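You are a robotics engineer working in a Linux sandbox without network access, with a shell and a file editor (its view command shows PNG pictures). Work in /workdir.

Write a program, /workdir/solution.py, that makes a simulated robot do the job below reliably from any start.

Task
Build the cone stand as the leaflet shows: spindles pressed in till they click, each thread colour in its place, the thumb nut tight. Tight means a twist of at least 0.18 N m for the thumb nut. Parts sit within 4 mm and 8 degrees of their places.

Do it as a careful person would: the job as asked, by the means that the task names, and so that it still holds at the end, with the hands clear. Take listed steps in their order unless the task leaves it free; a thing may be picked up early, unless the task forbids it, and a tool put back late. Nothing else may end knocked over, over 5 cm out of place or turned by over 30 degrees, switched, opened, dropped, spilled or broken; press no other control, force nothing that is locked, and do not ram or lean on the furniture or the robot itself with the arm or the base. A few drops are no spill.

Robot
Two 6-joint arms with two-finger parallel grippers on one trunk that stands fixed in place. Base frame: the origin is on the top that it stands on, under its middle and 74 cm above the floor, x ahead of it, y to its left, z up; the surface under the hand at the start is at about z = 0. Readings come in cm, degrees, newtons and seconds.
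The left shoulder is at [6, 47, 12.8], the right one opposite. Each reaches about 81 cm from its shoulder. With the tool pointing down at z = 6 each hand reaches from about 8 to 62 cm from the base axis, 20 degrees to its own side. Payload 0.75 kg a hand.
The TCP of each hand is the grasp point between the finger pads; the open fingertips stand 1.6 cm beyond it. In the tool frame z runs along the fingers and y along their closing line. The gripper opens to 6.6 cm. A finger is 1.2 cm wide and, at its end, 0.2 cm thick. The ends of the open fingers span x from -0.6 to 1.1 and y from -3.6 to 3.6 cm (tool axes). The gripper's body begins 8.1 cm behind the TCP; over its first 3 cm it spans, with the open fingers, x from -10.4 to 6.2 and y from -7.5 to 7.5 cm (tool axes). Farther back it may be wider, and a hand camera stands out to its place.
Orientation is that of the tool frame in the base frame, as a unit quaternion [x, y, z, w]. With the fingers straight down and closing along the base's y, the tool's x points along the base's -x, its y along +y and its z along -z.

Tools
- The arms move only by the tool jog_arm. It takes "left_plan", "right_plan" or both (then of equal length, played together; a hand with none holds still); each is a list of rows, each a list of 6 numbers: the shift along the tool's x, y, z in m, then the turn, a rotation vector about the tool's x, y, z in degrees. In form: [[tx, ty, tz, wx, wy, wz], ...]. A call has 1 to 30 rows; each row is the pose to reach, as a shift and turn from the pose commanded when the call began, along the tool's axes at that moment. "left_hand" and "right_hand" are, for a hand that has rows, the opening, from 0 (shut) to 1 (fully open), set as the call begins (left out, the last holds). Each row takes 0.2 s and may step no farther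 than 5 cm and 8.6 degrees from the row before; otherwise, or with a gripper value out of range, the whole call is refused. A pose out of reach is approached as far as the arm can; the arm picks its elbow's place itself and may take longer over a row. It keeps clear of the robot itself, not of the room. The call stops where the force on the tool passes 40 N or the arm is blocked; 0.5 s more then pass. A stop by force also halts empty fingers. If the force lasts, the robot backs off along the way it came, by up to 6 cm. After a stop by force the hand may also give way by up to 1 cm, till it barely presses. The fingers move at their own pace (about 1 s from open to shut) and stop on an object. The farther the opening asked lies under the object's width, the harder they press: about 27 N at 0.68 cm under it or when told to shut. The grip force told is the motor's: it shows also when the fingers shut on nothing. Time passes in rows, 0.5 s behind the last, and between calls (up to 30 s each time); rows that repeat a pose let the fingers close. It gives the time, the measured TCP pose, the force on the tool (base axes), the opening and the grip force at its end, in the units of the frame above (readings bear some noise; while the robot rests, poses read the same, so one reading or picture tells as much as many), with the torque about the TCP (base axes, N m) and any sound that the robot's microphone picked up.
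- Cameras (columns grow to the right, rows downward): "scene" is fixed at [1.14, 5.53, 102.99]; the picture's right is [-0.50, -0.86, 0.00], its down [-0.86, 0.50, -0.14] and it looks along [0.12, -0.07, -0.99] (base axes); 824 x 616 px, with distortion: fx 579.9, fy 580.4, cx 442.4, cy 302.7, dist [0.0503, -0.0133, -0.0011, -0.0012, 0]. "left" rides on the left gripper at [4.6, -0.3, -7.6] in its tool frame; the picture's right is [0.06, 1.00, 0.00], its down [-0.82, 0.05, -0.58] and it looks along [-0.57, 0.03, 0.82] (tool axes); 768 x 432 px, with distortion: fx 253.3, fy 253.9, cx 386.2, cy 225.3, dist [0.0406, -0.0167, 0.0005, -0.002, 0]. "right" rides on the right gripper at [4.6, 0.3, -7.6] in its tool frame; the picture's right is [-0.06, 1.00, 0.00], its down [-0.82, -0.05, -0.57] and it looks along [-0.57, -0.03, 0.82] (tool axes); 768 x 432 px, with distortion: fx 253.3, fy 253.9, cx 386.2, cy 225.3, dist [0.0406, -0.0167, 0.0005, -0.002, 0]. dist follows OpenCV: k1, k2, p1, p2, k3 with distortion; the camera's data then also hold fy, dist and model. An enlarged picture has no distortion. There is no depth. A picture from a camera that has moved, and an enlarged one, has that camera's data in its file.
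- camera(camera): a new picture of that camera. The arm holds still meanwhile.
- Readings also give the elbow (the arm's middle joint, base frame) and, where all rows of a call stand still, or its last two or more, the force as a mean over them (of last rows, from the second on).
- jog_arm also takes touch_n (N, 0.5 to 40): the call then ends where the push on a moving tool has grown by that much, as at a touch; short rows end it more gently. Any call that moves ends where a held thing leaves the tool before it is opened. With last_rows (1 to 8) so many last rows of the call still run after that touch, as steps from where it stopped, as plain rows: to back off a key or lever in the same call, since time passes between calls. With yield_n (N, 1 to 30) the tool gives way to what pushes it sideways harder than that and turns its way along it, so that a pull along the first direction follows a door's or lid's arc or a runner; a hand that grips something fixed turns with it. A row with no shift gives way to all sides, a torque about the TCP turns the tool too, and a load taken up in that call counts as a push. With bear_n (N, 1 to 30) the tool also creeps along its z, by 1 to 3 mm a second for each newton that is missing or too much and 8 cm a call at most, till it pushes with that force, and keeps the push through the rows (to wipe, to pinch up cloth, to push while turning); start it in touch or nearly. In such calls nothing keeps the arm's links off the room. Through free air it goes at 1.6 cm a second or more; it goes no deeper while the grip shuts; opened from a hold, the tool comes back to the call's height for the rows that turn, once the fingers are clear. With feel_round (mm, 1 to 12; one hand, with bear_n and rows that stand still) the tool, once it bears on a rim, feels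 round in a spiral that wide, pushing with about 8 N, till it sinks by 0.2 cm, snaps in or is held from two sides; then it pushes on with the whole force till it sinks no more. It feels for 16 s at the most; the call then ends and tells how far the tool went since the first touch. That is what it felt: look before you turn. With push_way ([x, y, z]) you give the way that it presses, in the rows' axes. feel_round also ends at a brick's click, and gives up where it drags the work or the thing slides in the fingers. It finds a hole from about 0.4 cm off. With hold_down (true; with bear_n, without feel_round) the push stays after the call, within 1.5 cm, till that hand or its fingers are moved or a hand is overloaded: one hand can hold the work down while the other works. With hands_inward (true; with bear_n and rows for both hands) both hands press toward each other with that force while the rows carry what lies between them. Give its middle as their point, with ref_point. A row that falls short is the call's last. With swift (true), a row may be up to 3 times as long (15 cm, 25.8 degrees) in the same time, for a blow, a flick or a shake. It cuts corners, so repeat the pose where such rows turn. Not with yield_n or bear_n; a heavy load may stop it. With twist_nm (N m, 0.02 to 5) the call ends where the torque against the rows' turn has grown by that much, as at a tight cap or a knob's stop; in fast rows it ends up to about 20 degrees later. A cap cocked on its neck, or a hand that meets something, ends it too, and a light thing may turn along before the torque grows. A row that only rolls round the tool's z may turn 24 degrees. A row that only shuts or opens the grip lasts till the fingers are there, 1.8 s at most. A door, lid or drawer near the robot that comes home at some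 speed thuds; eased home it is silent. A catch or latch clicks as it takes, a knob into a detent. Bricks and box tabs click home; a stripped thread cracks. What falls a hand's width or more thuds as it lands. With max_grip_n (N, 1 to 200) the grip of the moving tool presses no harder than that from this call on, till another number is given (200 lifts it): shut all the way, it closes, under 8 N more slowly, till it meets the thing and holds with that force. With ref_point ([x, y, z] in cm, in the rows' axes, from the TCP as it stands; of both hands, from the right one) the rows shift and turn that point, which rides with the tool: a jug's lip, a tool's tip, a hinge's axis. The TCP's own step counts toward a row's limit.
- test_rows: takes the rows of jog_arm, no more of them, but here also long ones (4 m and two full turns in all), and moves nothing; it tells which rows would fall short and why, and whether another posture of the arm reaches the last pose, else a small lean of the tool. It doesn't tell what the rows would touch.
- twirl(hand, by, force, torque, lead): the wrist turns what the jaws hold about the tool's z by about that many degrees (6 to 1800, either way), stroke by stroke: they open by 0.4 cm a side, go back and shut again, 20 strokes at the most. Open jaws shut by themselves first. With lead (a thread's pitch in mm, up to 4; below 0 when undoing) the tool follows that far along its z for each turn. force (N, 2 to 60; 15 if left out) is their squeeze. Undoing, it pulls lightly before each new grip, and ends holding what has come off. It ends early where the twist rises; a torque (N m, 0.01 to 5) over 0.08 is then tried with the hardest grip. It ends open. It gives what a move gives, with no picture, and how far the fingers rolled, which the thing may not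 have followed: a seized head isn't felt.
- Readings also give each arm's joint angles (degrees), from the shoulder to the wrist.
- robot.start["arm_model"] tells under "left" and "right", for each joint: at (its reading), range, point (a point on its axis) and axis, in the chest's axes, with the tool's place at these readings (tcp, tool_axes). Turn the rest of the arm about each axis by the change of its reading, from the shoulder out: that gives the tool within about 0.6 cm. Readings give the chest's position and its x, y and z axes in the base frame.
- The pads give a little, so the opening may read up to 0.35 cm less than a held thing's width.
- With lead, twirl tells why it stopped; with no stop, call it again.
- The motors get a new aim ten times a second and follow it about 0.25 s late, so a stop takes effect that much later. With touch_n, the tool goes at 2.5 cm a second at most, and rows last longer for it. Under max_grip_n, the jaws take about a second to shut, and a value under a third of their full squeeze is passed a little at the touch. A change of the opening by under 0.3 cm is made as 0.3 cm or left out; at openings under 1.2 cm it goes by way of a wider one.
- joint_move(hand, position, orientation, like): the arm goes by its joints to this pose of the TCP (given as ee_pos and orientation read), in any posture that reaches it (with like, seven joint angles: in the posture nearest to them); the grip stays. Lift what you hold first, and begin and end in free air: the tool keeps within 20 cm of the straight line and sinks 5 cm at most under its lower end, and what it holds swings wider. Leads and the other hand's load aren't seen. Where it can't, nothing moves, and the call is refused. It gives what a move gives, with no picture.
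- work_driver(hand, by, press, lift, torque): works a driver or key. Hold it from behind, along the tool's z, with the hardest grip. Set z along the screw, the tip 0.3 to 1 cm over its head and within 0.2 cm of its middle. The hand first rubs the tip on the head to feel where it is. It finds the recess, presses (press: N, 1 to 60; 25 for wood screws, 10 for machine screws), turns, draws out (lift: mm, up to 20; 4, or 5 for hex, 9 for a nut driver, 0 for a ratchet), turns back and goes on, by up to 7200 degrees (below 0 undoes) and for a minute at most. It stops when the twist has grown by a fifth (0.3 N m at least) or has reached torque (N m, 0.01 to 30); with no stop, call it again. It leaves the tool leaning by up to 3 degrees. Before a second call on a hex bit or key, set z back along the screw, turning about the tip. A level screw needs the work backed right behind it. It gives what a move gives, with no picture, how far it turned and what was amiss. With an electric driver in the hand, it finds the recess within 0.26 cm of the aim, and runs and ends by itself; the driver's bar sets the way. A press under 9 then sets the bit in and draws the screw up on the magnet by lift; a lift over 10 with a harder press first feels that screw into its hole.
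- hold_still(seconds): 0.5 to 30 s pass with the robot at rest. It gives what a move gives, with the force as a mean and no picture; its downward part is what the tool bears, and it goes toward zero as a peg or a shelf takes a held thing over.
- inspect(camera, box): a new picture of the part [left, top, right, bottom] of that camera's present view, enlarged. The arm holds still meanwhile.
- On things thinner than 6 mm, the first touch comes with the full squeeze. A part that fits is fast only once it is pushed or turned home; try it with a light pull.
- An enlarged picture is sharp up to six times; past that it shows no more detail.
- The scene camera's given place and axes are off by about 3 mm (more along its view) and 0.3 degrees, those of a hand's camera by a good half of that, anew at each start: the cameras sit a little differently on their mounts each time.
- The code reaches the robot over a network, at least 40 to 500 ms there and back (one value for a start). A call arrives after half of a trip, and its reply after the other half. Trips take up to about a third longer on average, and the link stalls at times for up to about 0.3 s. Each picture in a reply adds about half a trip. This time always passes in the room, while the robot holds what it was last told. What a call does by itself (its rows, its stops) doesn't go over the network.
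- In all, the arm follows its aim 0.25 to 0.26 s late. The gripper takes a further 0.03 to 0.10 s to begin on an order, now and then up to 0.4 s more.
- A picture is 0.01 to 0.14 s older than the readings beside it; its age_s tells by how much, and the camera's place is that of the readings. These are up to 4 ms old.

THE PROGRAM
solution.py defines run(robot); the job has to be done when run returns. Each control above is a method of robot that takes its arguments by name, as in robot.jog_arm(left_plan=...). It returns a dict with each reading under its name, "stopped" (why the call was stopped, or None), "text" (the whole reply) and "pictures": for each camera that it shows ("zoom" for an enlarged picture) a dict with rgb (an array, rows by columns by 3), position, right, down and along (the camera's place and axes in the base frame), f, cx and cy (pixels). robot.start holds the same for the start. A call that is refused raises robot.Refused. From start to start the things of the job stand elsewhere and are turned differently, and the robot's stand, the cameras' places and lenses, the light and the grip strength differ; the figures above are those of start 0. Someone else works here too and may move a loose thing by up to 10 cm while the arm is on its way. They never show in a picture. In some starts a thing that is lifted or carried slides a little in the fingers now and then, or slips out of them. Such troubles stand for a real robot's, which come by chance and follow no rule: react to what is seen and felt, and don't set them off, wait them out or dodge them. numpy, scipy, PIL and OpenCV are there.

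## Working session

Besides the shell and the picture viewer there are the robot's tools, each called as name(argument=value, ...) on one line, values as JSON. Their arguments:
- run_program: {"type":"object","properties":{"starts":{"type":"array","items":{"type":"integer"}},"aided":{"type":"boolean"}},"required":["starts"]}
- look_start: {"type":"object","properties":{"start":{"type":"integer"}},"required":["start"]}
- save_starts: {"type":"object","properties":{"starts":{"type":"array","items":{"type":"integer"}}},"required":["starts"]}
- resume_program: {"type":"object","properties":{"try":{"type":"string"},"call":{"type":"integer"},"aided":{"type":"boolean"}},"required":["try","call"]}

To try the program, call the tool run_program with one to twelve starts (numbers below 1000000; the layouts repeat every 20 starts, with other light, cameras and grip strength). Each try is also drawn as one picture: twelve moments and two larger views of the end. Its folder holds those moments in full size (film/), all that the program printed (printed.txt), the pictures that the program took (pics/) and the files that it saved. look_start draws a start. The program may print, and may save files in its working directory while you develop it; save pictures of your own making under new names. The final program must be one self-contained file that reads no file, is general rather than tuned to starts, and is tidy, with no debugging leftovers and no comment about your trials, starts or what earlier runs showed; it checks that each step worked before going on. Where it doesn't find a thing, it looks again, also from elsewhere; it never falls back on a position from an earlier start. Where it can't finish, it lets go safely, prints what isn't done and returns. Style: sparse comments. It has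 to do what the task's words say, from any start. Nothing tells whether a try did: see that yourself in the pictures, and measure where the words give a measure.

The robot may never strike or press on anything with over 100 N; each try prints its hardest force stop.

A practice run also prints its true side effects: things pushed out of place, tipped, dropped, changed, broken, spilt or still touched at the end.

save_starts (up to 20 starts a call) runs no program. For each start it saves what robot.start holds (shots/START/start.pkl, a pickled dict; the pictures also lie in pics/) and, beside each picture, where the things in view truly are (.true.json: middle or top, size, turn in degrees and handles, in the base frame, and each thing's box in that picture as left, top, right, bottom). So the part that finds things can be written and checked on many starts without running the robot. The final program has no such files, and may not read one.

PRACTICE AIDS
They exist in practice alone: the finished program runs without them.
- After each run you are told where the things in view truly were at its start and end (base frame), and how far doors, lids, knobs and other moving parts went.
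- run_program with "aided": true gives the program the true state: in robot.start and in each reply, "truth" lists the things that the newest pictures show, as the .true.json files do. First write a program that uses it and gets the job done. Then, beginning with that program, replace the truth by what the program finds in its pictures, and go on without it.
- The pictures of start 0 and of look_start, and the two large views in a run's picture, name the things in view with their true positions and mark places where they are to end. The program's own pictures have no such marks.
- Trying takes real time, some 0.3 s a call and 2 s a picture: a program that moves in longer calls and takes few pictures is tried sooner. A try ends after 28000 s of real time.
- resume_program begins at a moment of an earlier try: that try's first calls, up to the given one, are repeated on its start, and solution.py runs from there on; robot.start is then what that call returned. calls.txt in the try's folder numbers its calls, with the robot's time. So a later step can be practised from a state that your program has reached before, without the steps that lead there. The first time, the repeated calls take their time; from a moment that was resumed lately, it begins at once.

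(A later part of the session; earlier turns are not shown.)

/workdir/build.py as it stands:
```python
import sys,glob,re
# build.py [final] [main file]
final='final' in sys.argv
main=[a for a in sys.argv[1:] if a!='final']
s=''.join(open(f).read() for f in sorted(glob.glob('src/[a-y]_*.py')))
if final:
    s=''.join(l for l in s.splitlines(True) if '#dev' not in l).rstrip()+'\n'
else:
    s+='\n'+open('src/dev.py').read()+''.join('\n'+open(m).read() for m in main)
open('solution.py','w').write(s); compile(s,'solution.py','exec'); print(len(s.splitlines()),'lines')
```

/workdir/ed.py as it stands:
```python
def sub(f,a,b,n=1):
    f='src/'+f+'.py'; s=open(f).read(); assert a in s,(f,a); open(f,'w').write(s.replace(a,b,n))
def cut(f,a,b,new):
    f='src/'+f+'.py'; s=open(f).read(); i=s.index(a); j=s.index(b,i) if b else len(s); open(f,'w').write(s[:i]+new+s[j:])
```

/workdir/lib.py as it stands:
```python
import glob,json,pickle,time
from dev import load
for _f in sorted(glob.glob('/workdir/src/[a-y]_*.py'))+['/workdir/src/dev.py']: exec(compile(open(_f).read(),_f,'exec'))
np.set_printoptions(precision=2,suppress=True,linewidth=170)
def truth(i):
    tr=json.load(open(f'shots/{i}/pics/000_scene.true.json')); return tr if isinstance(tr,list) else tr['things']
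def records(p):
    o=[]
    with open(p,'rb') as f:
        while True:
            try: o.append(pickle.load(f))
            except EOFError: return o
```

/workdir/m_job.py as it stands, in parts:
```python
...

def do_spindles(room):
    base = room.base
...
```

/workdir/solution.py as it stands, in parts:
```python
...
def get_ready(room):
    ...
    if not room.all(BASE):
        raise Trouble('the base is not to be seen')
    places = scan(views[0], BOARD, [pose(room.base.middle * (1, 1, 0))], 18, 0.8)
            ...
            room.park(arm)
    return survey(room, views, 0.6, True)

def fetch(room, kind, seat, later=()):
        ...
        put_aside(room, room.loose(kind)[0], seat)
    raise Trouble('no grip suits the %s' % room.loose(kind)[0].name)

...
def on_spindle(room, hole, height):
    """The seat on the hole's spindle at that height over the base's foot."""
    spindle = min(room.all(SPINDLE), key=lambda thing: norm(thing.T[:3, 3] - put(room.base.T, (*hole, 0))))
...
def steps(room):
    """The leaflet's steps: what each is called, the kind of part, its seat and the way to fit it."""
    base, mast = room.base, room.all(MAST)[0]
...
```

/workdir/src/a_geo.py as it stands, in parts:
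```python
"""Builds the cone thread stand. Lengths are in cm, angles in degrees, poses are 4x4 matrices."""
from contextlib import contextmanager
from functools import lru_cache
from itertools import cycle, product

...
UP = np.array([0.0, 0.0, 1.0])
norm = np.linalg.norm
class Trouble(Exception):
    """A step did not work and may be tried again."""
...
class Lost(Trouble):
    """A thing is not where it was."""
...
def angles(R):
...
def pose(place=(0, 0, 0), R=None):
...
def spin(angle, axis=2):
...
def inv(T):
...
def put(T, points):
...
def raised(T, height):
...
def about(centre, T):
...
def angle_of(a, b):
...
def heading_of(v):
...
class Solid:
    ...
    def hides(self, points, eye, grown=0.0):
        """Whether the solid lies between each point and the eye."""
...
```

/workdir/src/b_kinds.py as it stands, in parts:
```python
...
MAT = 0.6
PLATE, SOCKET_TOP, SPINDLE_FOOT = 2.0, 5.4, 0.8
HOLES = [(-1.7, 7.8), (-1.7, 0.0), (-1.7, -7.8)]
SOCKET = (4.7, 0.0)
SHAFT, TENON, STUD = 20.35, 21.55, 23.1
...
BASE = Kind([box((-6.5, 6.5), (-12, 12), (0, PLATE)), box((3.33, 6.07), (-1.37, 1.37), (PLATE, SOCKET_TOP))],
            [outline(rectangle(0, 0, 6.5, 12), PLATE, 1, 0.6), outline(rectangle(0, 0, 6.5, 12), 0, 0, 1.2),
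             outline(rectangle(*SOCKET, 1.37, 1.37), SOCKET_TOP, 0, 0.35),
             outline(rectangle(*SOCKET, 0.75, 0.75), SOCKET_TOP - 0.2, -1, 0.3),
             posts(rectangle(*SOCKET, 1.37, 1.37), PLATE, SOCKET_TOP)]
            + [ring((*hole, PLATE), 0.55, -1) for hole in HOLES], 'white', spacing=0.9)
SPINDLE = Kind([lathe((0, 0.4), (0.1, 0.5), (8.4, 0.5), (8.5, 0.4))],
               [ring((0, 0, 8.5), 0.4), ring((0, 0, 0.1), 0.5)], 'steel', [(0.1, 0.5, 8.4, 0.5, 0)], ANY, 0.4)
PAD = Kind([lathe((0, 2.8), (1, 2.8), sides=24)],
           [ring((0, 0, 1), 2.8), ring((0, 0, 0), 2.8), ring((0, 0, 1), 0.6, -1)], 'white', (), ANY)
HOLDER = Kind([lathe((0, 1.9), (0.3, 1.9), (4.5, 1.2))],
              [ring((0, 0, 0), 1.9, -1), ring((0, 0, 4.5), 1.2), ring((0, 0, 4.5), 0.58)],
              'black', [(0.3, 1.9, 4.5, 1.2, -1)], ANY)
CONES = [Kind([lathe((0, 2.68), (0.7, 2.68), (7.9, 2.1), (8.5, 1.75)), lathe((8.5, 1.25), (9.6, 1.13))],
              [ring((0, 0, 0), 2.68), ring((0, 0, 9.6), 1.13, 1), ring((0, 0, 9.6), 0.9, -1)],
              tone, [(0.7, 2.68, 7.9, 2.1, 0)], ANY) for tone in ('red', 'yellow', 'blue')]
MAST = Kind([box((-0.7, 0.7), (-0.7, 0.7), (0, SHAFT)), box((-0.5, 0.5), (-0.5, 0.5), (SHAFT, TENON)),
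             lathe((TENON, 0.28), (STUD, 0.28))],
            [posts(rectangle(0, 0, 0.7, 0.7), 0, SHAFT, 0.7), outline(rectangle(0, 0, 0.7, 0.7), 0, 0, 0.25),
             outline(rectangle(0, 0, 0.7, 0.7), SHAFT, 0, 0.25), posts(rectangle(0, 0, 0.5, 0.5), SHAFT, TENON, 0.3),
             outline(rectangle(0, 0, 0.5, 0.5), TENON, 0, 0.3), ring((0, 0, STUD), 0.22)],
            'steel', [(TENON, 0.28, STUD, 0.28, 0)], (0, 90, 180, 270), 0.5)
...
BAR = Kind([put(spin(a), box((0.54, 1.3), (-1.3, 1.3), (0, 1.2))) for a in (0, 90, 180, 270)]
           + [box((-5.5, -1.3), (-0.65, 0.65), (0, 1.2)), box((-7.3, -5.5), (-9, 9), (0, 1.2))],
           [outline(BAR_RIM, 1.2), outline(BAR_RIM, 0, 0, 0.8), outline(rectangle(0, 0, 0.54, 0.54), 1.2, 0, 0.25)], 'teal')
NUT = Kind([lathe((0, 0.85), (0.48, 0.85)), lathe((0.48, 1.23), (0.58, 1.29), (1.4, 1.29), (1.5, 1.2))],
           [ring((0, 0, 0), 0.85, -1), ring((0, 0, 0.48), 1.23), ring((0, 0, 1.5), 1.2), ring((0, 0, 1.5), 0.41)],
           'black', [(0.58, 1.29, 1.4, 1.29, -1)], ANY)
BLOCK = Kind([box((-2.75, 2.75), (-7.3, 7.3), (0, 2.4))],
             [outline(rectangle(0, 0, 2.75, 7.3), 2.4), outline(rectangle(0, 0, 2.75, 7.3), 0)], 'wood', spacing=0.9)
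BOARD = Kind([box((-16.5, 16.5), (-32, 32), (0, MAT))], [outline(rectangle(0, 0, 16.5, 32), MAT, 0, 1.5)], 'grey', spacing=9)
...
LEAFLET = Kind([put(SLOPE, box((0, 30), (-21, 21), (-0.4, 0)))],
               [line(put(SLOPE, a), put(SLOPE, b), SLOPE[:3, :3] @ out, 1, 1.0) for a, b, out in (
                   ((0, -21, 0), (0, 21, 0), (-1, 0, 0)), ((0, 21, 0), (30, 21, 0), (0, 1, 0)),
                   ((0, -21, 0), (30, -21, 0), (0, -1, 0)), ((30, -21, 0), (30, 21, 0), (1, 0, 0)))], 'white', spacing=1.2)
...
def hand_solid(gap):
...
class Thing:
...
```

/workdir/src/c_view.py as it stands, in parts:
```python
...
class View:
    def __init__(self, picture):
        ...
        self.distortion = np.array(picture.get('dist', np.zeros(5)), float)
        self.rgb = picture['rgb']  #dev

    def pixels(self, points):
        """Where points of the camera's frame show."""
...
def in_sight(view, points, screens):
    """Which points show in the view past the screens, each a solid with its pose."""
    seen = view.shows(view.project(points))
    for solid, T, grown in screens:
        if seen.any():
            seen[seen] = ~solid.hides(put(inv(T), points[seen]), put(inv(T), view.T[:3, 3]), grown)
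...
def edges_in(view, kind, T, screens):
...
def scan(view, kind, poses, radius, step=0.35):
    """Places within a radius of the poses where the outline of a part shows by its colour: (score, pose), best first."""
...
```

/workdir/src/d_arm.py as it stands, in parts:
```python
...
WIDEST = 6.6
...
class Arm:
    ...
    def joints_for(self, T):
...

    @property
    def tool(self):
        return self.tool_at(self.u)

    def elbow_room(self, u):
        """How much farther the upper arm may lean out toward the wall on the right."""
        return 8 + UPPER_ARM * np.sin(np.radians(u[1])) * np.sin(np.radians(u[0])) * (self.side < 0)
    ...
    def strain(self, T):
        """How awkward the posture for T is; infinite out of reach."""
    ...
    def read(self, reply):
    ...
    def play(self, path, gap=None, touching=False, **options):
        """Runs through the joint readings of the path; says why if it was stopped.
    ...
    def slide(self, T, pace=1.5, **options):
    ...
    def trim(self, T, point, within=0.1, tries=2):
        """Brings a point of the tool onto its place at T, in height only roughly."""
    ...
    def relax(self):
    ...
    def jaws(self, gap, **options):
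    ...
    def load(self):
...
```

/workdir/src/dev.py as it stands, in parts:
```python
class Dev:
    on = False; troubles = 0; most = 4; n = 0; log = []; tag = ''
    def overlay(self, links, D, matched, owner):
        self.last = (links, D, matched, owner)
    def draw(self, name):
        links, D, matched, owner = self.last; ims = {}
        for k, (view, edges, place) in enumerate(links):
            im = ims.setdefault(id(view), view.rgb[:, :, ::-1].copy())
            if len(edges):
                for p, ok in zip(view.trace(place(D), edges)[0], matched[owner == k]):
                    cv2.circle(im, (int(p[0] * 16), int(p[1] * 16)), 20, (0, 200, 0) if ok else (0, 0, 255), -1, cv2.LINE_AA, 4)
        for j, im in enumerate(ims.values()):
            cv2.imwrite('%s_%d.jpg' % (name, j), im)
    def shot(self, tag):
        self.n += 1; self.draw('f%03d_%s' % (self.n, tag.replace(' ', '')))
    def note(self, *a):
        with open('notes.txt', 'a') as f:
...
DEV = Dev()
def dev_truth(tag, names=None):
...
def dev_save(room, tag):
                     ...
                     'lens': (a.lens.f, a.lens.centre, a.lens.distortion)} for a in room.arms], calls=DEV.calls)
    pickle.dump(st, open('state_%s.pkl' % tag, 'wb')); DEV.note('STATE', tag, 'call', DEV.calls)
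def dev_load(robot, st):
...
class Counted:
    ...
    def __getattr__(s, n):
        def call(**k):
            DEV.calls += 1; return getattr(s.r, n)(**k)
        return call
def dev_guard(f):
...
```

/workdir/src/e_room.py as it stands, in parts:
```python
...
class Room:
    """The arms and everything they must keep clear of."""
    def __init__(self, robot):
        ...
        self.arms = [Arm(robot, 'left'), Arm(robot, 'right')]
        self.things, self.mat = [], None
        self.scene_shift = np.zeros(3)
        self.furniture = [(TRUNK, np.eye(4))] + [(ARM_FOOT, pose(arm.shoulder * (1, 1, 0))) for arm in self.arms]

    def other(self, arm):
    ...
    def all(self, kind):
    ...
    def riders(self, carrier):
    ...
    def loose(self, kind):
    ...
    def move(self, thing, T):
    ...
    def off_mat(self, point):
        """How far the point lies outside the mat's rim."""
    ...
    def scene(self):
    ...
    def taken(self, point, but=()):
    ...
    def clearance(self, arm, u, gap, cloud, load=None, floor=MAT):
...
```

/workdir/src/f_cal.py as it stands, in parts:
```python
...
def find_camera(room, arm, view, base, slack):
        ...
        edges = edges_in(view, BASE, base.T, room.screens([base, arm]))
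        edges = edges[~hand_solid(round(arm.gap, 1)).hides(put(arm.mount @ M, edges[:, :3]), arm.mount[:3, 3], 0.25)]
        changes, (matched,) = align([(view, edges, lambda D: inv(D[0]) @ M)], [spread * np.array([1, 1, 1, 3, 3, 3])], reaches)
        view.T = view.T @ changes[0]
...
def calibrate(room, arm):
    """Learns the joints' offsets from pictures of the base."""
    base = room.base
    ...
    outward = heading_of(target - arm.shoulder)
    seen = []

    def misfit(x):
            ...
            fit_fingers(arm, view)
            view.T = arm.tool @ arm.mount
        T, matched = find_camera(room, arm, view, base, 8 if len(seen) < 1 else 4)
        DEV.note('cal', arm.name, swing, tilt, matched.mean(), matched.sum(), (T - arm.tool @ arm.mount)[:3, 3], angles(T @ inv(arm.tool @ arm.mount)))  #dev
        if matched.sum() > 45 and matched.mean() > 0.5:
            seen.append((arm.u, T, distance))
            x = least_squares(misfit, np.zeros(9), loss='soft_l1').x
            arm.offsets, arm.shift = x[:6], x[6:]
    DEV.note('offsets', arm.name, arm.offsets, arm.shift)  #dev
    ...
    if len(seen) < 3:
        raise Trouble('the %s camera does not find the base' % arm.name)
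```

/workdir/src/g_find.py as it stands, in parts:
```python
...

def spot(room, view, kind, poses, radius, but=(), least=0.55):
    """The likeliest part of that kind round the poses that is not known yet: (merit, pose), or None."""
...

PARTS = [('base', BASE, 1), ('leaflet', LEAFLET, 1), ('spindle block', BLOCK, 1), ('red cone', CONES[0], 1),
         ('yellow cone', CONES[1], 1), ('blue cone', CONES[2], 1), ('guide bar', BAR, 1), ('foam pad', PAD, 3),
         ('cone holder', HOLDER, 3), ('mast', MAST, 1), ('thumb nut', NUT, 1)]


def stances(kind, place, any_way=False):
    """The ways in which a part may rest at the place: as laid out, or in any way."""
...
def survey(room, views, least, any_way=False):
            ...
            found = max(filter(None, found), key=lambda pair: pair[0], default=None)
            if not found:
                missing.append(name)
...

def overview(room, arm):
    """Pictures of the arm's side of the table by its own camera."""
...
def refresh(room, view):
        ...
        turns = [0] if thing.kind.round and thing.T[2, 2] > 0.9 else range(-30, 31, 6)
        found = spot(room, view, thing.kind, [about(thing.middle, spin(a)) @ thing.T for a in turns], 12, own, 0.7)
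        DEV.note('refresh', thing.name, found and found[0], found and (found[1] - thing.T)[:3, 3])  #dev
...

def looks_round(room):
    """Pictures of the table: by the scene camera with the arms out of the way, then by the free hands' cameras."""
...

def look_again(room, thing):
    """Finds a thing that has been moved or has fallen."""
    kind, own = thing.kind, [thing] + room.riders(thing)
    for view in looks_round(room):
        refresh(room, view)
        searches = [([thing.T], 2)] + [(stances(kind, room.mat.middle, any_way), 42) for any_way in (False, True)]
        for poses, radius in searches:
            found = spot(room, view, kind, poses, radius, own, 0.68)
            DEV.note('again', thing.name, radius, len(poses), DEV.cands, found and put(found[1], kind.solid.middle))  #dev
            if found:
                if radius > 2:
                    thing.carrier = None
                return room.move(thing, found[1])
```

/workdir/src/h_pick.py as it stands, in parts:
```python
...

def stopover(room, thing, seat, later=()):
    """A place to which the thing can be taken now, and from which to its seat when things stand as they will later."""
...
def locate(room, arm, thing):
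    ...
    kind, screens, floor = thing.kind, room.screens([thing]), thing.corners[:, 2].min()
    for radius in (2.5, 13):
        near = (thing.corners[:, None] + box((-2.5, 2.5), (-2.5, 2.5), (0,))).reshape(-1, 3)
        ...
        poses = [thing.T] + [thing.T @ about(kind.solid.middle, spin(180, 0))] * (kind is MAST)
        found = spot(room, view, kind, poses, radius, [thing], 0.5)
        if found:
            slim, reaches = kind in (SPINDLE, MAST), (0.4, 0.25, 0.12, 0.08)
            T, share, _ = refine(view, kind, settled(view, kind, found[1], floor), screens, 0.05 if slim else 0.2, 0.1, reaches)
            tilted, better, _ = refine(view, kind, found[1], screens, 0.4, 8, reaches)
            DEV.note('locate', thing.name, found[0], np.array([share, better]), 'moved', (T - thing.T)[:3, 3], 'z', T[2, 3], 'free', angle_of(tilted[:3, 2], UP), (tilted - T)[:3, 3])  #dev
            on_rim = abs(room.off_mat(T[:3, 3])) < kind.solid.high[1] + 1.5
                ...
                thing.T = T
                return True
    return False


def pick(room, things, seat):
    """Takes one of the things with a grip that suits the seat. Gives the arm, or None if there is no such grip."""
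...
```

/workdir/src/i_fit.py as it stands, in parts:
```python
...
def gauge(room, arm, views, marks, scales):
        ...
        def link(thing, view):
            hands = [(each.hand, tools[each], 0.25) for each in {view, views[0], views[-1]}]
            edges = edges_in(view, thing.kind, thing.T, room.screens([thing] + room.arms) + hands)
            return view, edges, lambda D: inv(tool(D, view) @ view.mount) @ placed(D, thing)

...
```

```bash
cd /workdir && python3 - <<'E'
from ed import *
cut('g_find',"def spot(","PARTS = [",'''def spot(room, view, kind, poses, radius, but=()):
    """The likeliest part of that kind round the poses that is not known yet: its merit and its pose."""
    def doubt(T):
        middle = put(T, kind.solid.middle)
        missed = sum(other is kind and norm(place - middle) < 2.5 for other, place in room.misses)
        return np.clip(0.02 * (room.off_mat(middle) - 4), 0, 0.15) + 0.08 * missed

    screens, found = room.screens(but), []
    step = 0.6 if norm(kind.solid.high - kind.solid.low) > 16 and kind is not MAST else 0.35
    scanned = sorted(scan(view, kind, poses, radius, step)[:400], key=lambda pair: 2 * doubt(pair[1]) - pair[0])
    for score, T in [(0.7, T) for T in poses if radius < 3] + scanned:
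        if len(found) == 6:
            break
        if room.taken(put(T, kind.solid.middle), but) or in_sight(view, put(T, kind.fixed[::3, :3]), screens).mean() < 0.4:
            continue
        rise, tilt = (0.05, 0.1) if kind is SPINDLE else (0.3, 3 if kind.round else 0.1)
        T, share, _ = refine(view, kind, T, screens, rise, tilt)
        found.append(((score + share) / 2 - doubt(T), T))
    DEV.cands = np.array([f[0] for f in sorted(found, key=lambda pair: -pair[0])])  #dev
    return likeliest(found)


def likeliest(found):
    return max(found, key=lambda pair: pair[0], default=(0, None))


''')
cut('g_find',"def stances(","def overview(",'''def stances(kind, place, any_way=False, floor=MAT):
    """The ways in which a part may rest at the place: as laid out, or in any way."""
    if kind is LEAFLET:
        return [resting(kind, place, 0, floor=0)]
    if not any_way:
        yaws = (0,) if kind.round or kind is BLOCK else (0, 180)
        return [resting(kind, place, yaw, kind is MAST, floor + 0.7 * (kind is MAST)) for yaw in yaws]
    if kind.round:
        fallen = range(0, 180 if kind is SPINDLE else 360, 12) if kind.flanks else ()
        return [resting(kind, place, 0, floor=floor)] + [resting(kind, place, yaw, True, floor) for yaw in fallen]
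    return [resting(kind, place, yaw, kind is MAST, floor) for yaw in range(0, 360, 5)]


def survey(room, views, least, any_way=False, parts=PARTS):
    """Adds the parts that are still unknown and show in the views. Gives the names of those that stay unknown."""
    missing = []
    for name, kind, count in parts:
        for _ in range(count - len(room.all(kind))):
            place, radius = ((50, 0), 18) if kind is LEAFLET else ((26, 0), 42)
            merit, T = likeliest([spot(room, view, kind, stances(kind, place, any_way), radius) for view in views])
            if merit < least:
                missing.append(name)
                break
            DEV.note('found', name, merit, put(T, kind.solid.middle), heading_of(T[:3, 0]), DEV.cands[:3])  #dev
            room.things.append(Thing(name, kind, T))
            if kind is BLOCK:
                block = room.things[-1]
                room.things += [Thing('spindle', SPINDLE, block.T @ pose((0, y, 0.5)), block) for y in (-4.8, 0, 4.8)]
    return missing


''')
cut('g_find',"        found = spot(room, view, thing.kind, [about(","def looks_round(",'''        merit, T = spot(room, view, thing.kind, [about(thing.middle, spin(a)) @ thing.T for a in turns], 12, own)
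        DEV.note('refresh', thing.name, merit, T is not None and (T - thing.T)[:3, 3])  #dev
        if merit > 0.72 and norm(put(T, thing.kind.solid.middle) - thing.middle) > 1.5:
            room.move(thing, T)


''')
cut('g_find',"def look_again(",None,'''def look_again(room, thing):
    """Finds a thing that has been moved or has fallen, on the mat or on the base."""
    kind, own, best = thing.kind, [thing] + room.riders(thing), (0, None)
    searches = [([thing.T], 2), (stances(kind, room.mat.middle), 42), (stances(kind, thing.middle, True), 12)]
    if kind is not BASE:
        searches += [(stances(kind, room.base.middle, True, room.base.T[2, 3] + PLATE), 12), (stances(kind, room.mat.middle, True), 42)]
    for count, view in enumerate(looks_round(room)):
        refresh(room, view)
        for poses, radius in searches:
            best = likeliest([best, spot(room, view, kind, poses, radius, own)])
            DEV.note('again', thing.name, radius, len(poses), DEV.cands, best[0] and put(best[1], kind.solid.middle), best[0] and best[1][:3, 2])  #dev
            if best[0] > 0.84:
                break
        if best[0] > 0.8 - 0.03 * count:
            break
    if best[0] > 0.55 and (kind is not BASE or norm((best[1] - thing.T)[:2]) > 1.5):
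        room.move(thing, best[1])


''')
sub('e_room',"        self.things, self.mat = [], None\n","        self.things, self.mat = [], None\n        self.misses = []  # kinds and places at which a close look found nothing\n")
sub('h_pick',"""        found = spot(room, view, kind, poses, radius, [thing], 0.5)
        if found:""","""        merit, seen = spot(room, view, kind, poses, radius, [thing])
        if merit > 0.45:""")
s=open('src/h_pick.py').read().replace("found[1], floor","seen, floor").replace("kind, found[1], screens, 0.4","kind, seen, screens, 0.4").replace("thing.name, found[0], np","thing.name, merit, np"); open('src/h_pick.py','w').write(s)
sub('h_pick',"""                return True
    return False
""","""                return True
    room.misses.append((kind, thing.middle))
    thing.carrier = None
    return False
""")
sub('f_cal','''    """Learns the joints' offsets from pictures of the base."""''','''    """Learns the joints' offsets from pictures of the base, and gives these."""''')
sub('f_cal',"    seen = []\n","    seen, views = [], []\n")
sub('f_cal',"            seen.append((arm.u, T, distance))\n","            seen.append((arm.u, T, distance))\n            views.append(view)\n")
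sub('f_cal',"does not find the base' % arm.name)\n","does not find the base' % arm.name)\n    return views\n")
E
cat > src/j_job.py <<'E'
# ---------------------------------------------------------------- the thumb nut

THREAD, PITCH = 0.75, 0.1  # how far the nut has to be screwed down, and how far it goes in a turn
TIGHT = 0.22


def strokes_for(room, nut, at):
    """The arm and the grip that turn the nut farthest in one stroke, with the first and the last angle."""
    cloud, best = room.cloud(but=[nut]), (np.inf,)
    for arm, grip in product(room.arms, grips(NUT)):
        costs = []
        for angle in range(0, 360, 10):
            T = at(grip, angle, THREAD)
            cost = max(arm.strain(T), arm.strain(T @ pose((0, 0, -3))) - 4)
            costs.append(cost if cost < 4 and room.clearance(arm, arm.joints_for(T), 3.9, cloud) > 0.2 else np.inf)
        for first, length in product(range(36), range(3, 16)):
            cost = grip.cost + max(costs[k % 36] for k in range(first, first + length + 1)) - length
            if cost < best[0]:
                best = cost, arm, grip, 10 * (first + length), 10 * first
    if best[0] == np.inf:
        raise Trouble('the thumb nut is out of reach')
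    return best[1:]


def tighten(room, seat):
    """Screws the nut down, stroke by stroke, till the twist ends two strokes in a row."""
    nut, axis = room.all(NUT)[0], Seat(seat.carrier, pose(TENON * UP), 1.0)

    def at(grip, angle, height):
        return axis.above(pose(axis.T[:3, 3], room.base.T) @ spin(angle) @ grip.T, height)

    def arc(begin, end, step):
        return [arm.joints_for(at(grip, angle, height)) for angle in np.linspace(begin, end, int(abs(end - begin) / step) + 2)[1:]]

    arm, grip, first, last = strokes_for(room, nut, at)
    DEV.note('strokes', arm.name, angle_of(grip.T[:3, 2], -UP), first, last)  #dev
    room.travel(arm, at(grip, first, axis.height_of(nut)) @ pose((0, 0, -3)), 3.9)
    measure(room, arm, axis)
    height, stops, squeeze = axis.height_of(nut), 0, 15
    arm.slide(at(grip, first, height), 0.7)
    for stroke in range(int(2.2 * 360 * THREAD / PITCH / (first - last))):
        if stroke % 3 == 0 or height < 0.2 or stops:
            share = measure(room, arm, axis, min(stops, 1))[nut]
            height = max(axis.height_of(nut), 0) if share > 0.4 else height
            DEV.note('  nut', share, axis.height_of(nut))  #dev
        if stops >= 2 and height < 0.25:
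            DEV.nut_test(room, arm, at, grip, first, height)  #dev
            return arm.slide(arm.tool @ pose((0, 0, -3)), 1.0)
        arm.trim(at(grip, first, height), PINCH, 0.15, 1)
        arm.jaws(0, max_grip_n=squeeze)
        path = arc(first, last, 8 if height > 0.15 else 5)
        stopped = arm.play(path + path[-1:], twist_nm=TIGHT)
        angle = first - (first - last) * (norm(np.array(path) - arm.u, axis=1).argmin() + 1) / len(path)
        stops = stops + 1 if stopped and arm.gap > 2 else 0
        DEV.nut(arm, 'stroke %d %.0f %s' % (stroke, first - angle, stopped))  #dev
        squeeze += 2 * (height < 0.05 and not stopped)
        height = max(height - PITCH * (first - angle) / 360, 0)
        arm.play([arm.u] * 3 + arc(angle, first, 8), 3.9)
    raise Trouble('the thumb nut does not get tight')


# ---------------------------------------------------------------- the job

def find_base(room):
    """Finds the base and the mat that it stands on."""
    room.things, room.mat = [], None
    for arm in room.arms:
        room.park(arm)
    view = room.scene()
    if survey(room, [view], 0.7, parts=PARTS[:1]) and survey(room, [view], 0.55, True, PARTS[:1]):
        raise Trouble('the base is not to be seen')
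    shift = (MAT - room.base.T[2, 3]) * UP
    room.scene_shift, view.T, room.base.T = room.scene_shift + shift, pose(shift) @ view.T, pose(shift) @ room.base.T
    survey(room, [view], 0.65, parts=PARTS[:2])
    guess = pose(room.base.middle * (1, 1, 0))
    room.mat = Thing('mat', BOARD, likeliest(scan(view, BOARD, [guess], 18, 0.8) + [(0.1, guess)])[1])
    return view


def get_ready(room):
    """Calibrates both arms and finds all parts."""
    views = [find_base(room)]
    survey(room, views, 0.8)
    for arm in room.arms:
        views += calibrate(room, arm)[:2]
        room.park(arm)
    shift = np.mean([arm.shift for arm in room.arms], 0) * (1, 1, 0)
    room.scene_shift = room.scene_shift - shift
    for arm in room.arms:
        arm.shift = arm.shift - shift
    for item in room.things + views + [room.mat]:
        item.T = pose(-shift) @ item.T
    missing = survey(room, views[1:], 0.8)
    for arm in room.arms:
        for view in overview(room, arm) if missing else ():
            views.append(view)
            missing = survey(room, [view], 0.8)
            if not missing:
                break
        room.park(arm)
    missing = missing and survey(room, views, 0.62) and survey(room, views, 0.6, True, PARTS[2:])
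    if missing:
        raise Trouble('not found: ' + ', '.join(missing))


def empty_hands(room):
    for arm in room.arms:
        if arm.held:
            set_down(room, arm, free_places(room, arm.held))


def put_aside(room, thing, place):
    DEV.note('stopover', thing.name, place and put(place.place, thing.kind.solid.middle), place and heading_of(place.T[:3, 0]))  #dev
    arm = place and pick(room, [thing], place)
    if not arm:
        room.misses.append((thing.kind, thing.middle))
        raise Lost(thing)
    set_down(room, arm, [place] + free_places(room, thing))


def fetch(room, things, seat):
    """Takes one of the things, by way of a stopover on the mat if no grip suits both its place and its seat."""
    empty_hands(room)
    for _ in range(3):
        refresh(room, room.scene())
        arm = pick(room, things, seat)
        if arm:
            return arm
        put_aside(room, things[0], stopover(room, things[0], seat))
    raise Trouble('no grip suits the %s' % things[0].name)


def make_room(room, to_come):
    """Lays the long parts out anew that no grip would suit once the steps before theirs are done."""
    empty_hands(room)
    later = {}
    for _, kind, seat, _ in to_come:
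        thing = next(thing for thing in room.loose(kind) if thing not in later)
        with supposing(later):
            easy = kind not in (MAST, BAR) or plan(room, [thing], seat, 8)[1]
            seated = seat.T
        place = not easy and stopover(room, thing, seat, later)
        if place:
            put_aside(room, thing, place)
        later[thing] = seated


def recover(room, trouble):
    for arm in room.arms:
        withdraw(room, arm)
    if isinstance(trouble, Lost):
        look_again(room, trouble.thing)
    elif isinstance(trouble, Unfit):
        empty_hands(room)
    else:
        for arm in sorted(room.arms, key=lambda arm: bool(arm.held)):
            room.park(arm)


def persist(room, task, tries=8):
    """Does the task, and takes it up again after a mishap."""
    trouble = None
    for _ in range(tries):
        try:
            if trouble:
                recover(room, trouble)
            return task()
        except Trouble as error:
            trouble = error
            DEV.trouble(room, error)  #dev
    raise trouble


def fit(room, kind, seat, how):
    """Fits a part of that kind; after a mishap it goes on with the same part."""
    things, arm = room.loose(kind), None

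    def task():
        nonlocal things, arm
        if not (arm and (arm.held or things[0].carrier)):
            arm = None
            arm = fetch(room, things, seat)
            things, arm.clicked = [arm.held], False
        part = things[0]
        try:
            if arm.held:
                how(room, arm, seat)
                let_go(arm)
        except Lost as lost:
            if lost.thing is not part or norm((part.T - seat.T)[:2, 3]) > 3:
                raise
            arm.jaws(min(arm.width + 1.1, WIDEST))
        confirm(room, arm, part, seat)
        if kind is SPINDLE and not arm.clicked:
            part.T, part.carrier = raised(part.T, 0.5), None
            raise Trouble('the spindle has not clicked')

    persist(room, task)


def press_in(room, arm, seat):
    insertion = enter(room, arm, seat, [(seat.entry, 0.22)])
    for most in (20, 26, 32):
        insertion.press(np.linspace(6, most, 4), seat.entry + 0.5)
        DEV.note('CLICK', arm.clicked)  #dev
        if arm.clicked:
            return
        arm.relax()
        if not insertion.is_in(0.22):
            raise Trouble('the spindle is not in its hole')
    arm.clicked = insertion.height < 0.1 - seat.entry


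def slide_on(room, arm, seat):
    insertion = enter(room, arm, seat, [(seat.entry, min(0.7, seat.entry / 2))])
    insertion.sink(seat.entry - insertion.drop, 1.2)


def seat_bar(room, arm, seat):
    insertion = enter(room, arm, seat, [(seat.entry, 0.6), (TENON - SHAFT, 0.5)])
    insertion.sink(insertion.mouth - 0.1)


def on_spindle(room, hole, height):
    """The seat on the hole's spindle at that height over the base's foot."""
    spindle = min(room.all(SPINDLE), key=lambda thing: norm(thing.T[:3, 3] - put(room.base.T, (*hole, 0))))
    return Seat(spindle, pose((0, 0, height - SPINDLE_FOOT)), SPINDLE_FOOT + 8.5 - height, (0.3, 1.2, 2.2))


def steps(room):
    """The leaflet's steps: what each is called, the kind of part, its seat and the way to fit it."""
    base, mast = room.base, room.all(MAST)[0]
    for hole in sorted(HOLES, key=lambda hole: put(base.T, (*hole, 0))[1]):
        yield 'spindles', SPINDLE, Seat(base, pose((*hole, SPINDLE_FOOT)), PLATE - SPINDLE_FOOT), press_in
    for name, kinds, height in (('foam pads', [PAD] * 3, PLATE), ('cone holders', [HOLDER] * 3, PLATE + 1), ('cones', CONES, PLATE + 1)):
        for k in (1, 0, 2):
            yield name, kinds[k], on_spindle(room, HOLES[k], height), slide_on
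    yield 'mast', MAST, Seat(base, pose((*SOCKET, PLATE)), SOCKET_TOP - PLATE), slide_on
    yield 'guide bar', BAR, Seat(mast, pose(SHAFT * UP), STUD - SHAFT), seat_bar
    yield 'thumb nut', NUT, Seat(mast, pose((TENON + THREAD) * UP), STUD - TENON - THREAD), slide_on


def build(room, to_do):
    persist(room, lambda: get_ready(room), 3)
    DEV.stage(room, 'ready')  #dev
    for index, (name, kind, seat, how) in enumerate(steps(room)):
        if index < DEV.first: continue  #dev
        del to_do[:to_do.index(name)]
        if kind is CONES[1]:
            with suppress(Trouble):
                persist(room, lambda: make_room(room, list(steps(room))[index:]), 4)
        fit(room, kind, seat, how)
        DEV.stage(room, 'step%d' % index)  #dev
    persist(room, lambda: tighten(room, seat), 3)


def leave(room):
    """Puts down what is still held and takes the hands away."""
    for arm in room.arms:
        with suppress(Trouble):
            withdraw(room, arm)
    with suppress(Trouble):
        empty_hands(room)
    for arm in room.arms:
        with suppress(Trouble):
            room.park(arm)


def run(robot):
    room = Room(robot)
    to_do = ['spindles', 'foam pads', 'cone holders', 'cones', 'mast', 'guide bar', 'thumb nut']
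    try:
        build(room, to_do)
        print('The cone stand is built.')
    except Trouble as trouble:
        print('Stopped, as %s. Not done: %s.' % (trouble, ', '.join(to_do)))
    leave(room)
E
python3 - <<'E'
import os; os.chdir('/workdir')
from ed import *
sub('a_geo',"from contextlib import contextmanager","from contextlib import contextmanager, suppress")
sub('a_geo',"from itertools import cycle, product","from itertools import product")
sub('dev',"class Dev:\n    on = False; troubles = 0; most = 4;","""class Dev:
    first = 0; calls = 0; truth = []; now = 0
    def stage(self, room, tag):
        dev_save(room, tag); self.troubles = max(self.troubles - 1, 0)
    def trouble(self, room, error):
        self.note('TROUBLE', repr(error)[:150], 'call', self.calls); dev_truth('trouble', [getattr(error, 'thing', Thing('none', 0, 0)).name])
        self.troubles += 1
        assert self.troubles < self.most
    def nut(self, arm, tag):
        o = []
        for t in arm.reply.get('truth') or []:
            if t['name'] == 'thumb nut': o += [t['centre'], t['yaw']]
            if t['name'] in ('cone stand base', 'thread guide bar'): o += [t['name'][-3:], t['yaw'], t['tilt']]
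        self.note(tag[:60], *o, 'Fz', arm.force[2], 'Tz', arm.reply[arm.name + '_ft_torque'][2], 'gap', arm.gap, arm.reply[arm.name + '_grasp_force'])
    def nut_test(self, *a): pass
    on = False; troubles = 0; most = 5;""")
sub('dev',"DEV.note('STATE', tag, 'call', DEV.calls)","DEV.note('STATE', tag, 'call', DEV.calls, 'time', DEV.now)")
sub('dev',"            DEV.calls += 1; return getattr(s.r, n)(**k)","            DEV.calls += 1; r = getattr(s.r, n)(**k); DEV.now = r.get('time', DEV.now); return r")
E
cat > m_all.py <<'E'
def nut_test(room, arm, at, grip, first, height):
    dev_save(room, 'tight')
    for squeeze in (8, 12, 16, 22):
        arm.jaws(0, max_grip_n=squeeze)
        for a in (8, 16, 24):
            arm.play([arm.joints_for(at(grip, first - a + k, height)) for k in (4, 0, 0, 0)], touching=True); DEV.nut(arm, 'test %d %d' % (squeeze, a))
        arm.play([arm.pushed] * 3 + [arm.joints_for(at(grip, first - a, height)) for a in (18, 12, 6, 0)], 3.9); DEV.nut(arm, 'test back')
DEV.nut_test = nut_test
run = dev_guard(run)
E
cat > m_plain.py <<'E'
run = dev_guard(run)
E
python3 build.py m_all.py; cat > t6.py <<'E'
from lib import *
import lib,os,sys
class F: pass
def true_room(st):
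    f=F(); f.start=pickle.load(open(f'/workdir/shots/{st}/start.pkl','rb')); room=Room(f)
    for a in room.arms: a.u=a.home
    tr=truth(st); k=0
    for t in tr:
        n,c=t['name'],t['centre']
        K={'cone stand base':BASE,'foam pad':PAD,'cone holder':HOLDER,'thread cone':CONES[k%3],'steel spindle':SPINDLE,'thumb nut':NUT,'square mast':MAST,'thread guide bar':BAR}.get(n)
        if K is None: continue
        k+=n=='thread cone'; R=np.eye(4)
        if K is BASE: R=spin(t['yaw']+90)
        if K is BAR: R=spin(t['yaw']+90)
        if K is MAST: R=spin(90,0)
        room.things.append(Thing(n,K,pose(c)@R@pose(-K.solid.middle)))
    sp=np.mean([t.T[:3,3] for t in room.all(SPINDLE)],0); room.things.append(Thing('block',BLOCK,pose(sp-.5*UP)))
    m=room.all(MAST)[0].middle; room.things.append(Thing('leaf',LEAFLET,pose((m[0]+5,m[1]-2,0))))
    room.mat=Thing('mat',BOARD,pose((m[0]-13.5,m[1]-.4,0)))
    return room
E
cat > t21.py <<'E'
# offline: survey of the start pictures, and nut strokes
from t6 import *
for st in map(int,sys.argv[1:]):
    os.chdir('/workdir'); tr=true_room(st); f=F(); f.start=pickle.load(open(f'/workdir/shots/{st}/start.pkl','rb')); room=Room(f); os.chdir('/tmp/w')
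    room.park=lambda *a:None; room.scene=lambda:View(f.start['pictures']['scene']); t0=time.time()
    try: v=find_base(room)
    except Trouble as e: print(st,e); continue
    o='%d base %s %.0f mat %s'%(st,(room.base.middle-tr.base.middle).round(1),norm(angles(room.base.T@inv(tr.base.T))),(room.mat.middle-tr.mat.middle)[:2].round(1))
    for least in (.8,.62):
        n=len(room.things); miss=survey(room,[v],least)
        for t in room.things[n:]:
            ks=CONES if t.kind in CONES else [t.kind]
            d=min([norm((t.middle-u.middle)[:2]) for u in tr.things if u.kind in ks] or [0])
            if d>1.5 and t.kind is not LEAFLET: o+=' WRONG %s %.1f'%(t.name,d)
        o+=' | miss '+','.join(m.split()[0] if 'cone' in m and 'holder' not in m else m.split()[-1] for m in miss)
    print(o,'%.0fs'%(time.time()-t0),flush=True)
E
(python3 t21.py $(seq 100 109) > /tmp/o1 2>&1 & python3 t21.py $(seq 110 119) > /tmp/o2 2>&1; wait; cat /tmp/o1 /tmp/o2 | sed -E 's/ +/ /g')
```

```text
1981 lines
100 base [ 0.4 0.4 -0. ] 0 mat [0.8 1.4] | miss | miss 6s
101 base [-0.2 0.2 -0. ] 0 mat [0.2 1. ] | miss bar,pad,holder,mast,nut WRONG mast 3.0 | miss pad,nut 8s
102 base [ 0.2 0.3 -0. ] 0 mat [ 0.6 -0.7] | miss blue,bar,pad,holder,mast,nut | miss pad,mast,nut 9s
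103 the base is not to be seen
104 base [-0.3 -0.1 -0. ] 1 mat [-0.7 0. ] WRONG mast 2.7 | miss yellow,blue,pad,holder,nut | miss yellow,blue,pad,nut 7s
105 base [ 0.6 -0.4 -0. ] 0 mat [ 1. -0.5] | miss blue | miss blue 6s
106 base [-0.4 -0.5 -0. ] 0 mat [-0.8 -1.3] | miss pad,holder | miss pad,holder 9s
107 base [-0.5 0.3 -0. ] 0 mat [-0.1 -0.7] | miss red,yellow,blue,pad,holder | miss yellow,blue,pad,holder 6s
108 base [ 0. 0.2 -0. ] 0 mat [-0.4 1. ] | miss leaflet,holder,nut | miss leaflet 7s
109 base [-0.4 -0.4 -0. ] 0 mat [-0.8 -1.2] | miss yellow,blue,pad,holder,mast,nut WRONG yellow cone 1.5 | miss blue,pad,nut 12s
110 base [-0.5 -0.5 -0. ] 0 mat [-0.7 -0.2] | miss red,yellow,blue,pad,mast,nut WRONG mast 16.9 | miss red,yellow,blue,pad,nut 8s
111 base [-0.2 -0.6 -0. ] 0 mat [-0.6 -0.1] | miss block,yellow,blue,pad,holder | miss blue,holder 7s
112 base [-0.3 -0.1 -0. ] 0 mat [ 0.1 -1.2] | miss red,yellow,blue,bar,pad,mast,nut WRONG mast 20.6 WRONG thumb nut 42.1 | miss yellow,blue,pad 8s
113 base [ 0.5 -0.3 -0. ] 0 mat [ 0.9 -0.4] | miss red,yellow,blue,pad,holder WRONG red cone 2.1 WRONG blue cone 2.1 | miss yellow,pad 7s
114 base [-0.4 0.3 -0. ] 0 mat [-0.8 -0.1] | miss yellow,blue | miss 8s
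115 base [ 0.1 -0.1 -0. ] 0 mat [ 0.5 -0.2] | miss leaflet,red,yellow,blue,pad,holder,nut WRONG red cone 1.7 WRONG thumb nut 32.4 | miss leaflet,yellow,pad,holder 27s
116 base [ 0.2 -0.1 -0. ] 0 mat [ 0.6 -0.1] | miss pad,holder,mast,nut | miss pad 8s
117 base [-0.8 0.8 -0. ] 0 mat [-1.1 1.4] | miss yellow,pad,nut | miss pad 9s
118 base [ 0.7 1.2 -0. ] 0 mat [1.1 0.3] | miss red,yellow,blue,pad,holder,mast WRONG yellow cone 1.7 WRONG cone holder 1.6 WRONG mast 9.9 | miss blue,pad,holder 18s
119 base [-0.3 -0.3 -0. ] 1 mat [-0.3 -0.9] | miss yellow,mast,nut | miss yellow,mast,nut 11s
```

```bash
cd /workdir && python3 - <<'E'
from ed import *
sub('c_view',"        self.rgb = picture['rgb']  #dev\n","        self.hand = self.mount = None\n        self.rgb = picture['rgb']  #dev\n")
sub('c_view',"""    def pixels(self, points):""","""    @property
    def hand_screen(self):
        \"\"\"The hand that carries the camera, if any.\"\"\"
        return [(self.hand, self.T @ inv(self.mount), 0.25)] if self.hand else []

    def pixels(self, points):""")
sub('c_view',"    for solid, T, grown in screens:\n        if seen.any():","    for solid, T, grown in screens + view.hand_screen:\n        if seen.any():")
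sub('f_cal',"        edges = edges[~hand_solid(round(arm.gap, 1)).hides(put(arm.mount @ M, edges[:, :3]), arm.mount[:3, 3], 0.25)]\n","")
sub('f_cal',"            view.T = arm.tool @ arm.mount\n","            view.T, view.mount = arm.tool @ arm.mount, arm.mount\n")
sub('i_fit',"""            hands = [(each.hand, tools[each], 0.25) for each in {view, views[0], views[-1]}]
            edges = edges_in(view, thing.kind, thing.T, room.screens([thing] + room.arms) + hands)
""","""            other = views[-1] if view is views[0] else views[0]
            edges = edges_in(view, thing.kind, thing.T, room.screens([thing] + room.arms) + other.hand_screen)
""")
sub('g_find',"for T in poses if radius < 3]","for T in poses if radius < 5]")
sub('h_pick',"for radius in (2.5, 13):","for radius in (4 if kind is MAST else 2.5, 13):")
cut('j_job',"    for arm in room.arms:\n        room.park(arm)\n    view = room.scene()","    shift = (MAT -","""    for least, swings in product((0.78, 0.6), ((0, 0), (70, 0), (-35, 30))):
        for arm, swing in zip(room.arms, swings):
            room.travel(arm, arm.home + swing * np.eye(6)[0], WIDEST)
        view = room.scene()
        if not survey(room, [view], least, least < 0.7, PARTS[:1]):
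            break
    else:
        raise Trouble('the base is not to be seen')
""")
sub('j_job',"""    if missing:
        raise Trouble('not found: ' + ', '.join(missing))""","""    if set(missing) - {'leaflet'}:
        raise Trouble('this is not to be seen: ' + ', '.join(missing))""")
sub('j_job',"survey(room, views, 0.6, True, PARTS[2:])","survey(room, views, 0.6, True)")
E
cat > t22.py <<'E'
from t6 import *
for st in map(int,sys.argv[1:]):
    os.chdir('/workdir'); room=true_room(st); os.chdir('/tmp/w'); t0=time.time()
    for name,K,seat,how in steps(room):
        t=room.loose(K)[0]; t.T=seat.T; t.carrier=seat.carrier
        if K is BAR: t.T=t.T@pose((0,0,.2))@spin(-5,1)
    axis=Seat(seat.carrier,pose(TENON*UP),1.)
    def at(grip,angle,height): return axis.above(pose(axis.T[:3,3],room.base.T)@spin(angle)@grip.T,height)
    arm,g,a,b=strokes_for(room,t,at)
    U=np.array([arm.joints_for(at(g,x,.4)) for x in np.arange(b,a+1,8)])
    print(st,arm.name,round(angle_of(g.T[:3,2],-UP)),a,b,a-b,'u4min %.0f u2min %.0f'%(U[:,4].min(),U[:,2].min()),'step',abs(np.diff(U,axis=0)).max(0).round(),'%.0fs'%(time.time()-t0),flush=True)
E
(python3 t22.py $(seq 0 9) > /tmp/o1 2>&1 & python3 t22.py $(seq 10 19) > /tmp/o2 2>&1; wait; cat /tmp/o1 /tmp/o2 | sed -E 's/ +/ /g')
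```

```text
0 right 28 130 0 130 u4min 69 u2min 46 step [ 2. 4. 6. 5. 6. 10.] 1s
1 right 42 490 340 150 u4min 46 u2min 57 step [ 3. 5. 7. 10. 7. 15.] 1s
2 right 28 130 0 130 u4min 69 u2min 49 step [ 2. 3. 6. 5. 6. 10.] 1s
3 right 57 470 350 120 u4min 25 u2min 52 step [ 3. 6. 10. 22. 9. 26.] 0s
4 left 57 370 250 120 u4min 25 u2min 54 step [ 4. 6. 10. 22. 9. 26.] 0s
5 left 28 350 240 110 u4min 70 u2min 46 step [ 2. 3. 6. 5. 6. 10.] 1s
6 right 28 490 350 140 u4min 69 u2min 42 step [ 2. 4. 7. 5. 6. 10.] 1s
7 right 28 490 350 140 u4min 69 u2min 44 step [ 2. 4. 6. 5. 6. 10.] 1s
8 right 28 490 350 140 u4min 69 u2min 42 step [ 2. 4. 7. 5. 6. 10.] 1s
9 right 28 490 350 140 u4min 69 u2min 42 step [ 2. 4. 7. 5. 6. 10.] 1s
10 right 57 110 0 110 u4min 26 u2min 54 step [ 3. 6. 9. 20. 10. 24.] 0s
11 right 28 120 0 120 u4min 70 u2min 44 step [ 2. 4. 6. 5. 6. 10.] 1s
12 right 57 110 0 110 u4min 26 u2min 61 step [ 3. 5. 8. 22. 9. 26.] 0s
13 right 28 490 350 140 u4min 69 u2min 42 step [ 2. 4. 7. 5. 6. 10.] 1s
14 left 42 370 230 140 u4min 47 u2min 49 step [ 3. 5. 9. 10. 8. 15.] 1s
15 left 28 370 230 140 u4min 69 u2min 46 step [ 2. 4. 6. 5. 6. 10.] 1s
16 right 28 490 350 140 u4min 69 u2min 42 step [ 2. 4. 7. 5. 6. 10.] 1s
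17 left 20 190 50 140 u4min 81 u2min 44 step [1. 3. 5. 3. 4. 9.] 1s
18 right 28 490 350 140 u4min 69 u2min 42 step [ 2. 4. 7. 5. 6. 10.] 1s
19 right 50 480 350 130 u4min 36 u2min 52 step [ 3. 6. 9. 14. 9. 19.] 1s
```

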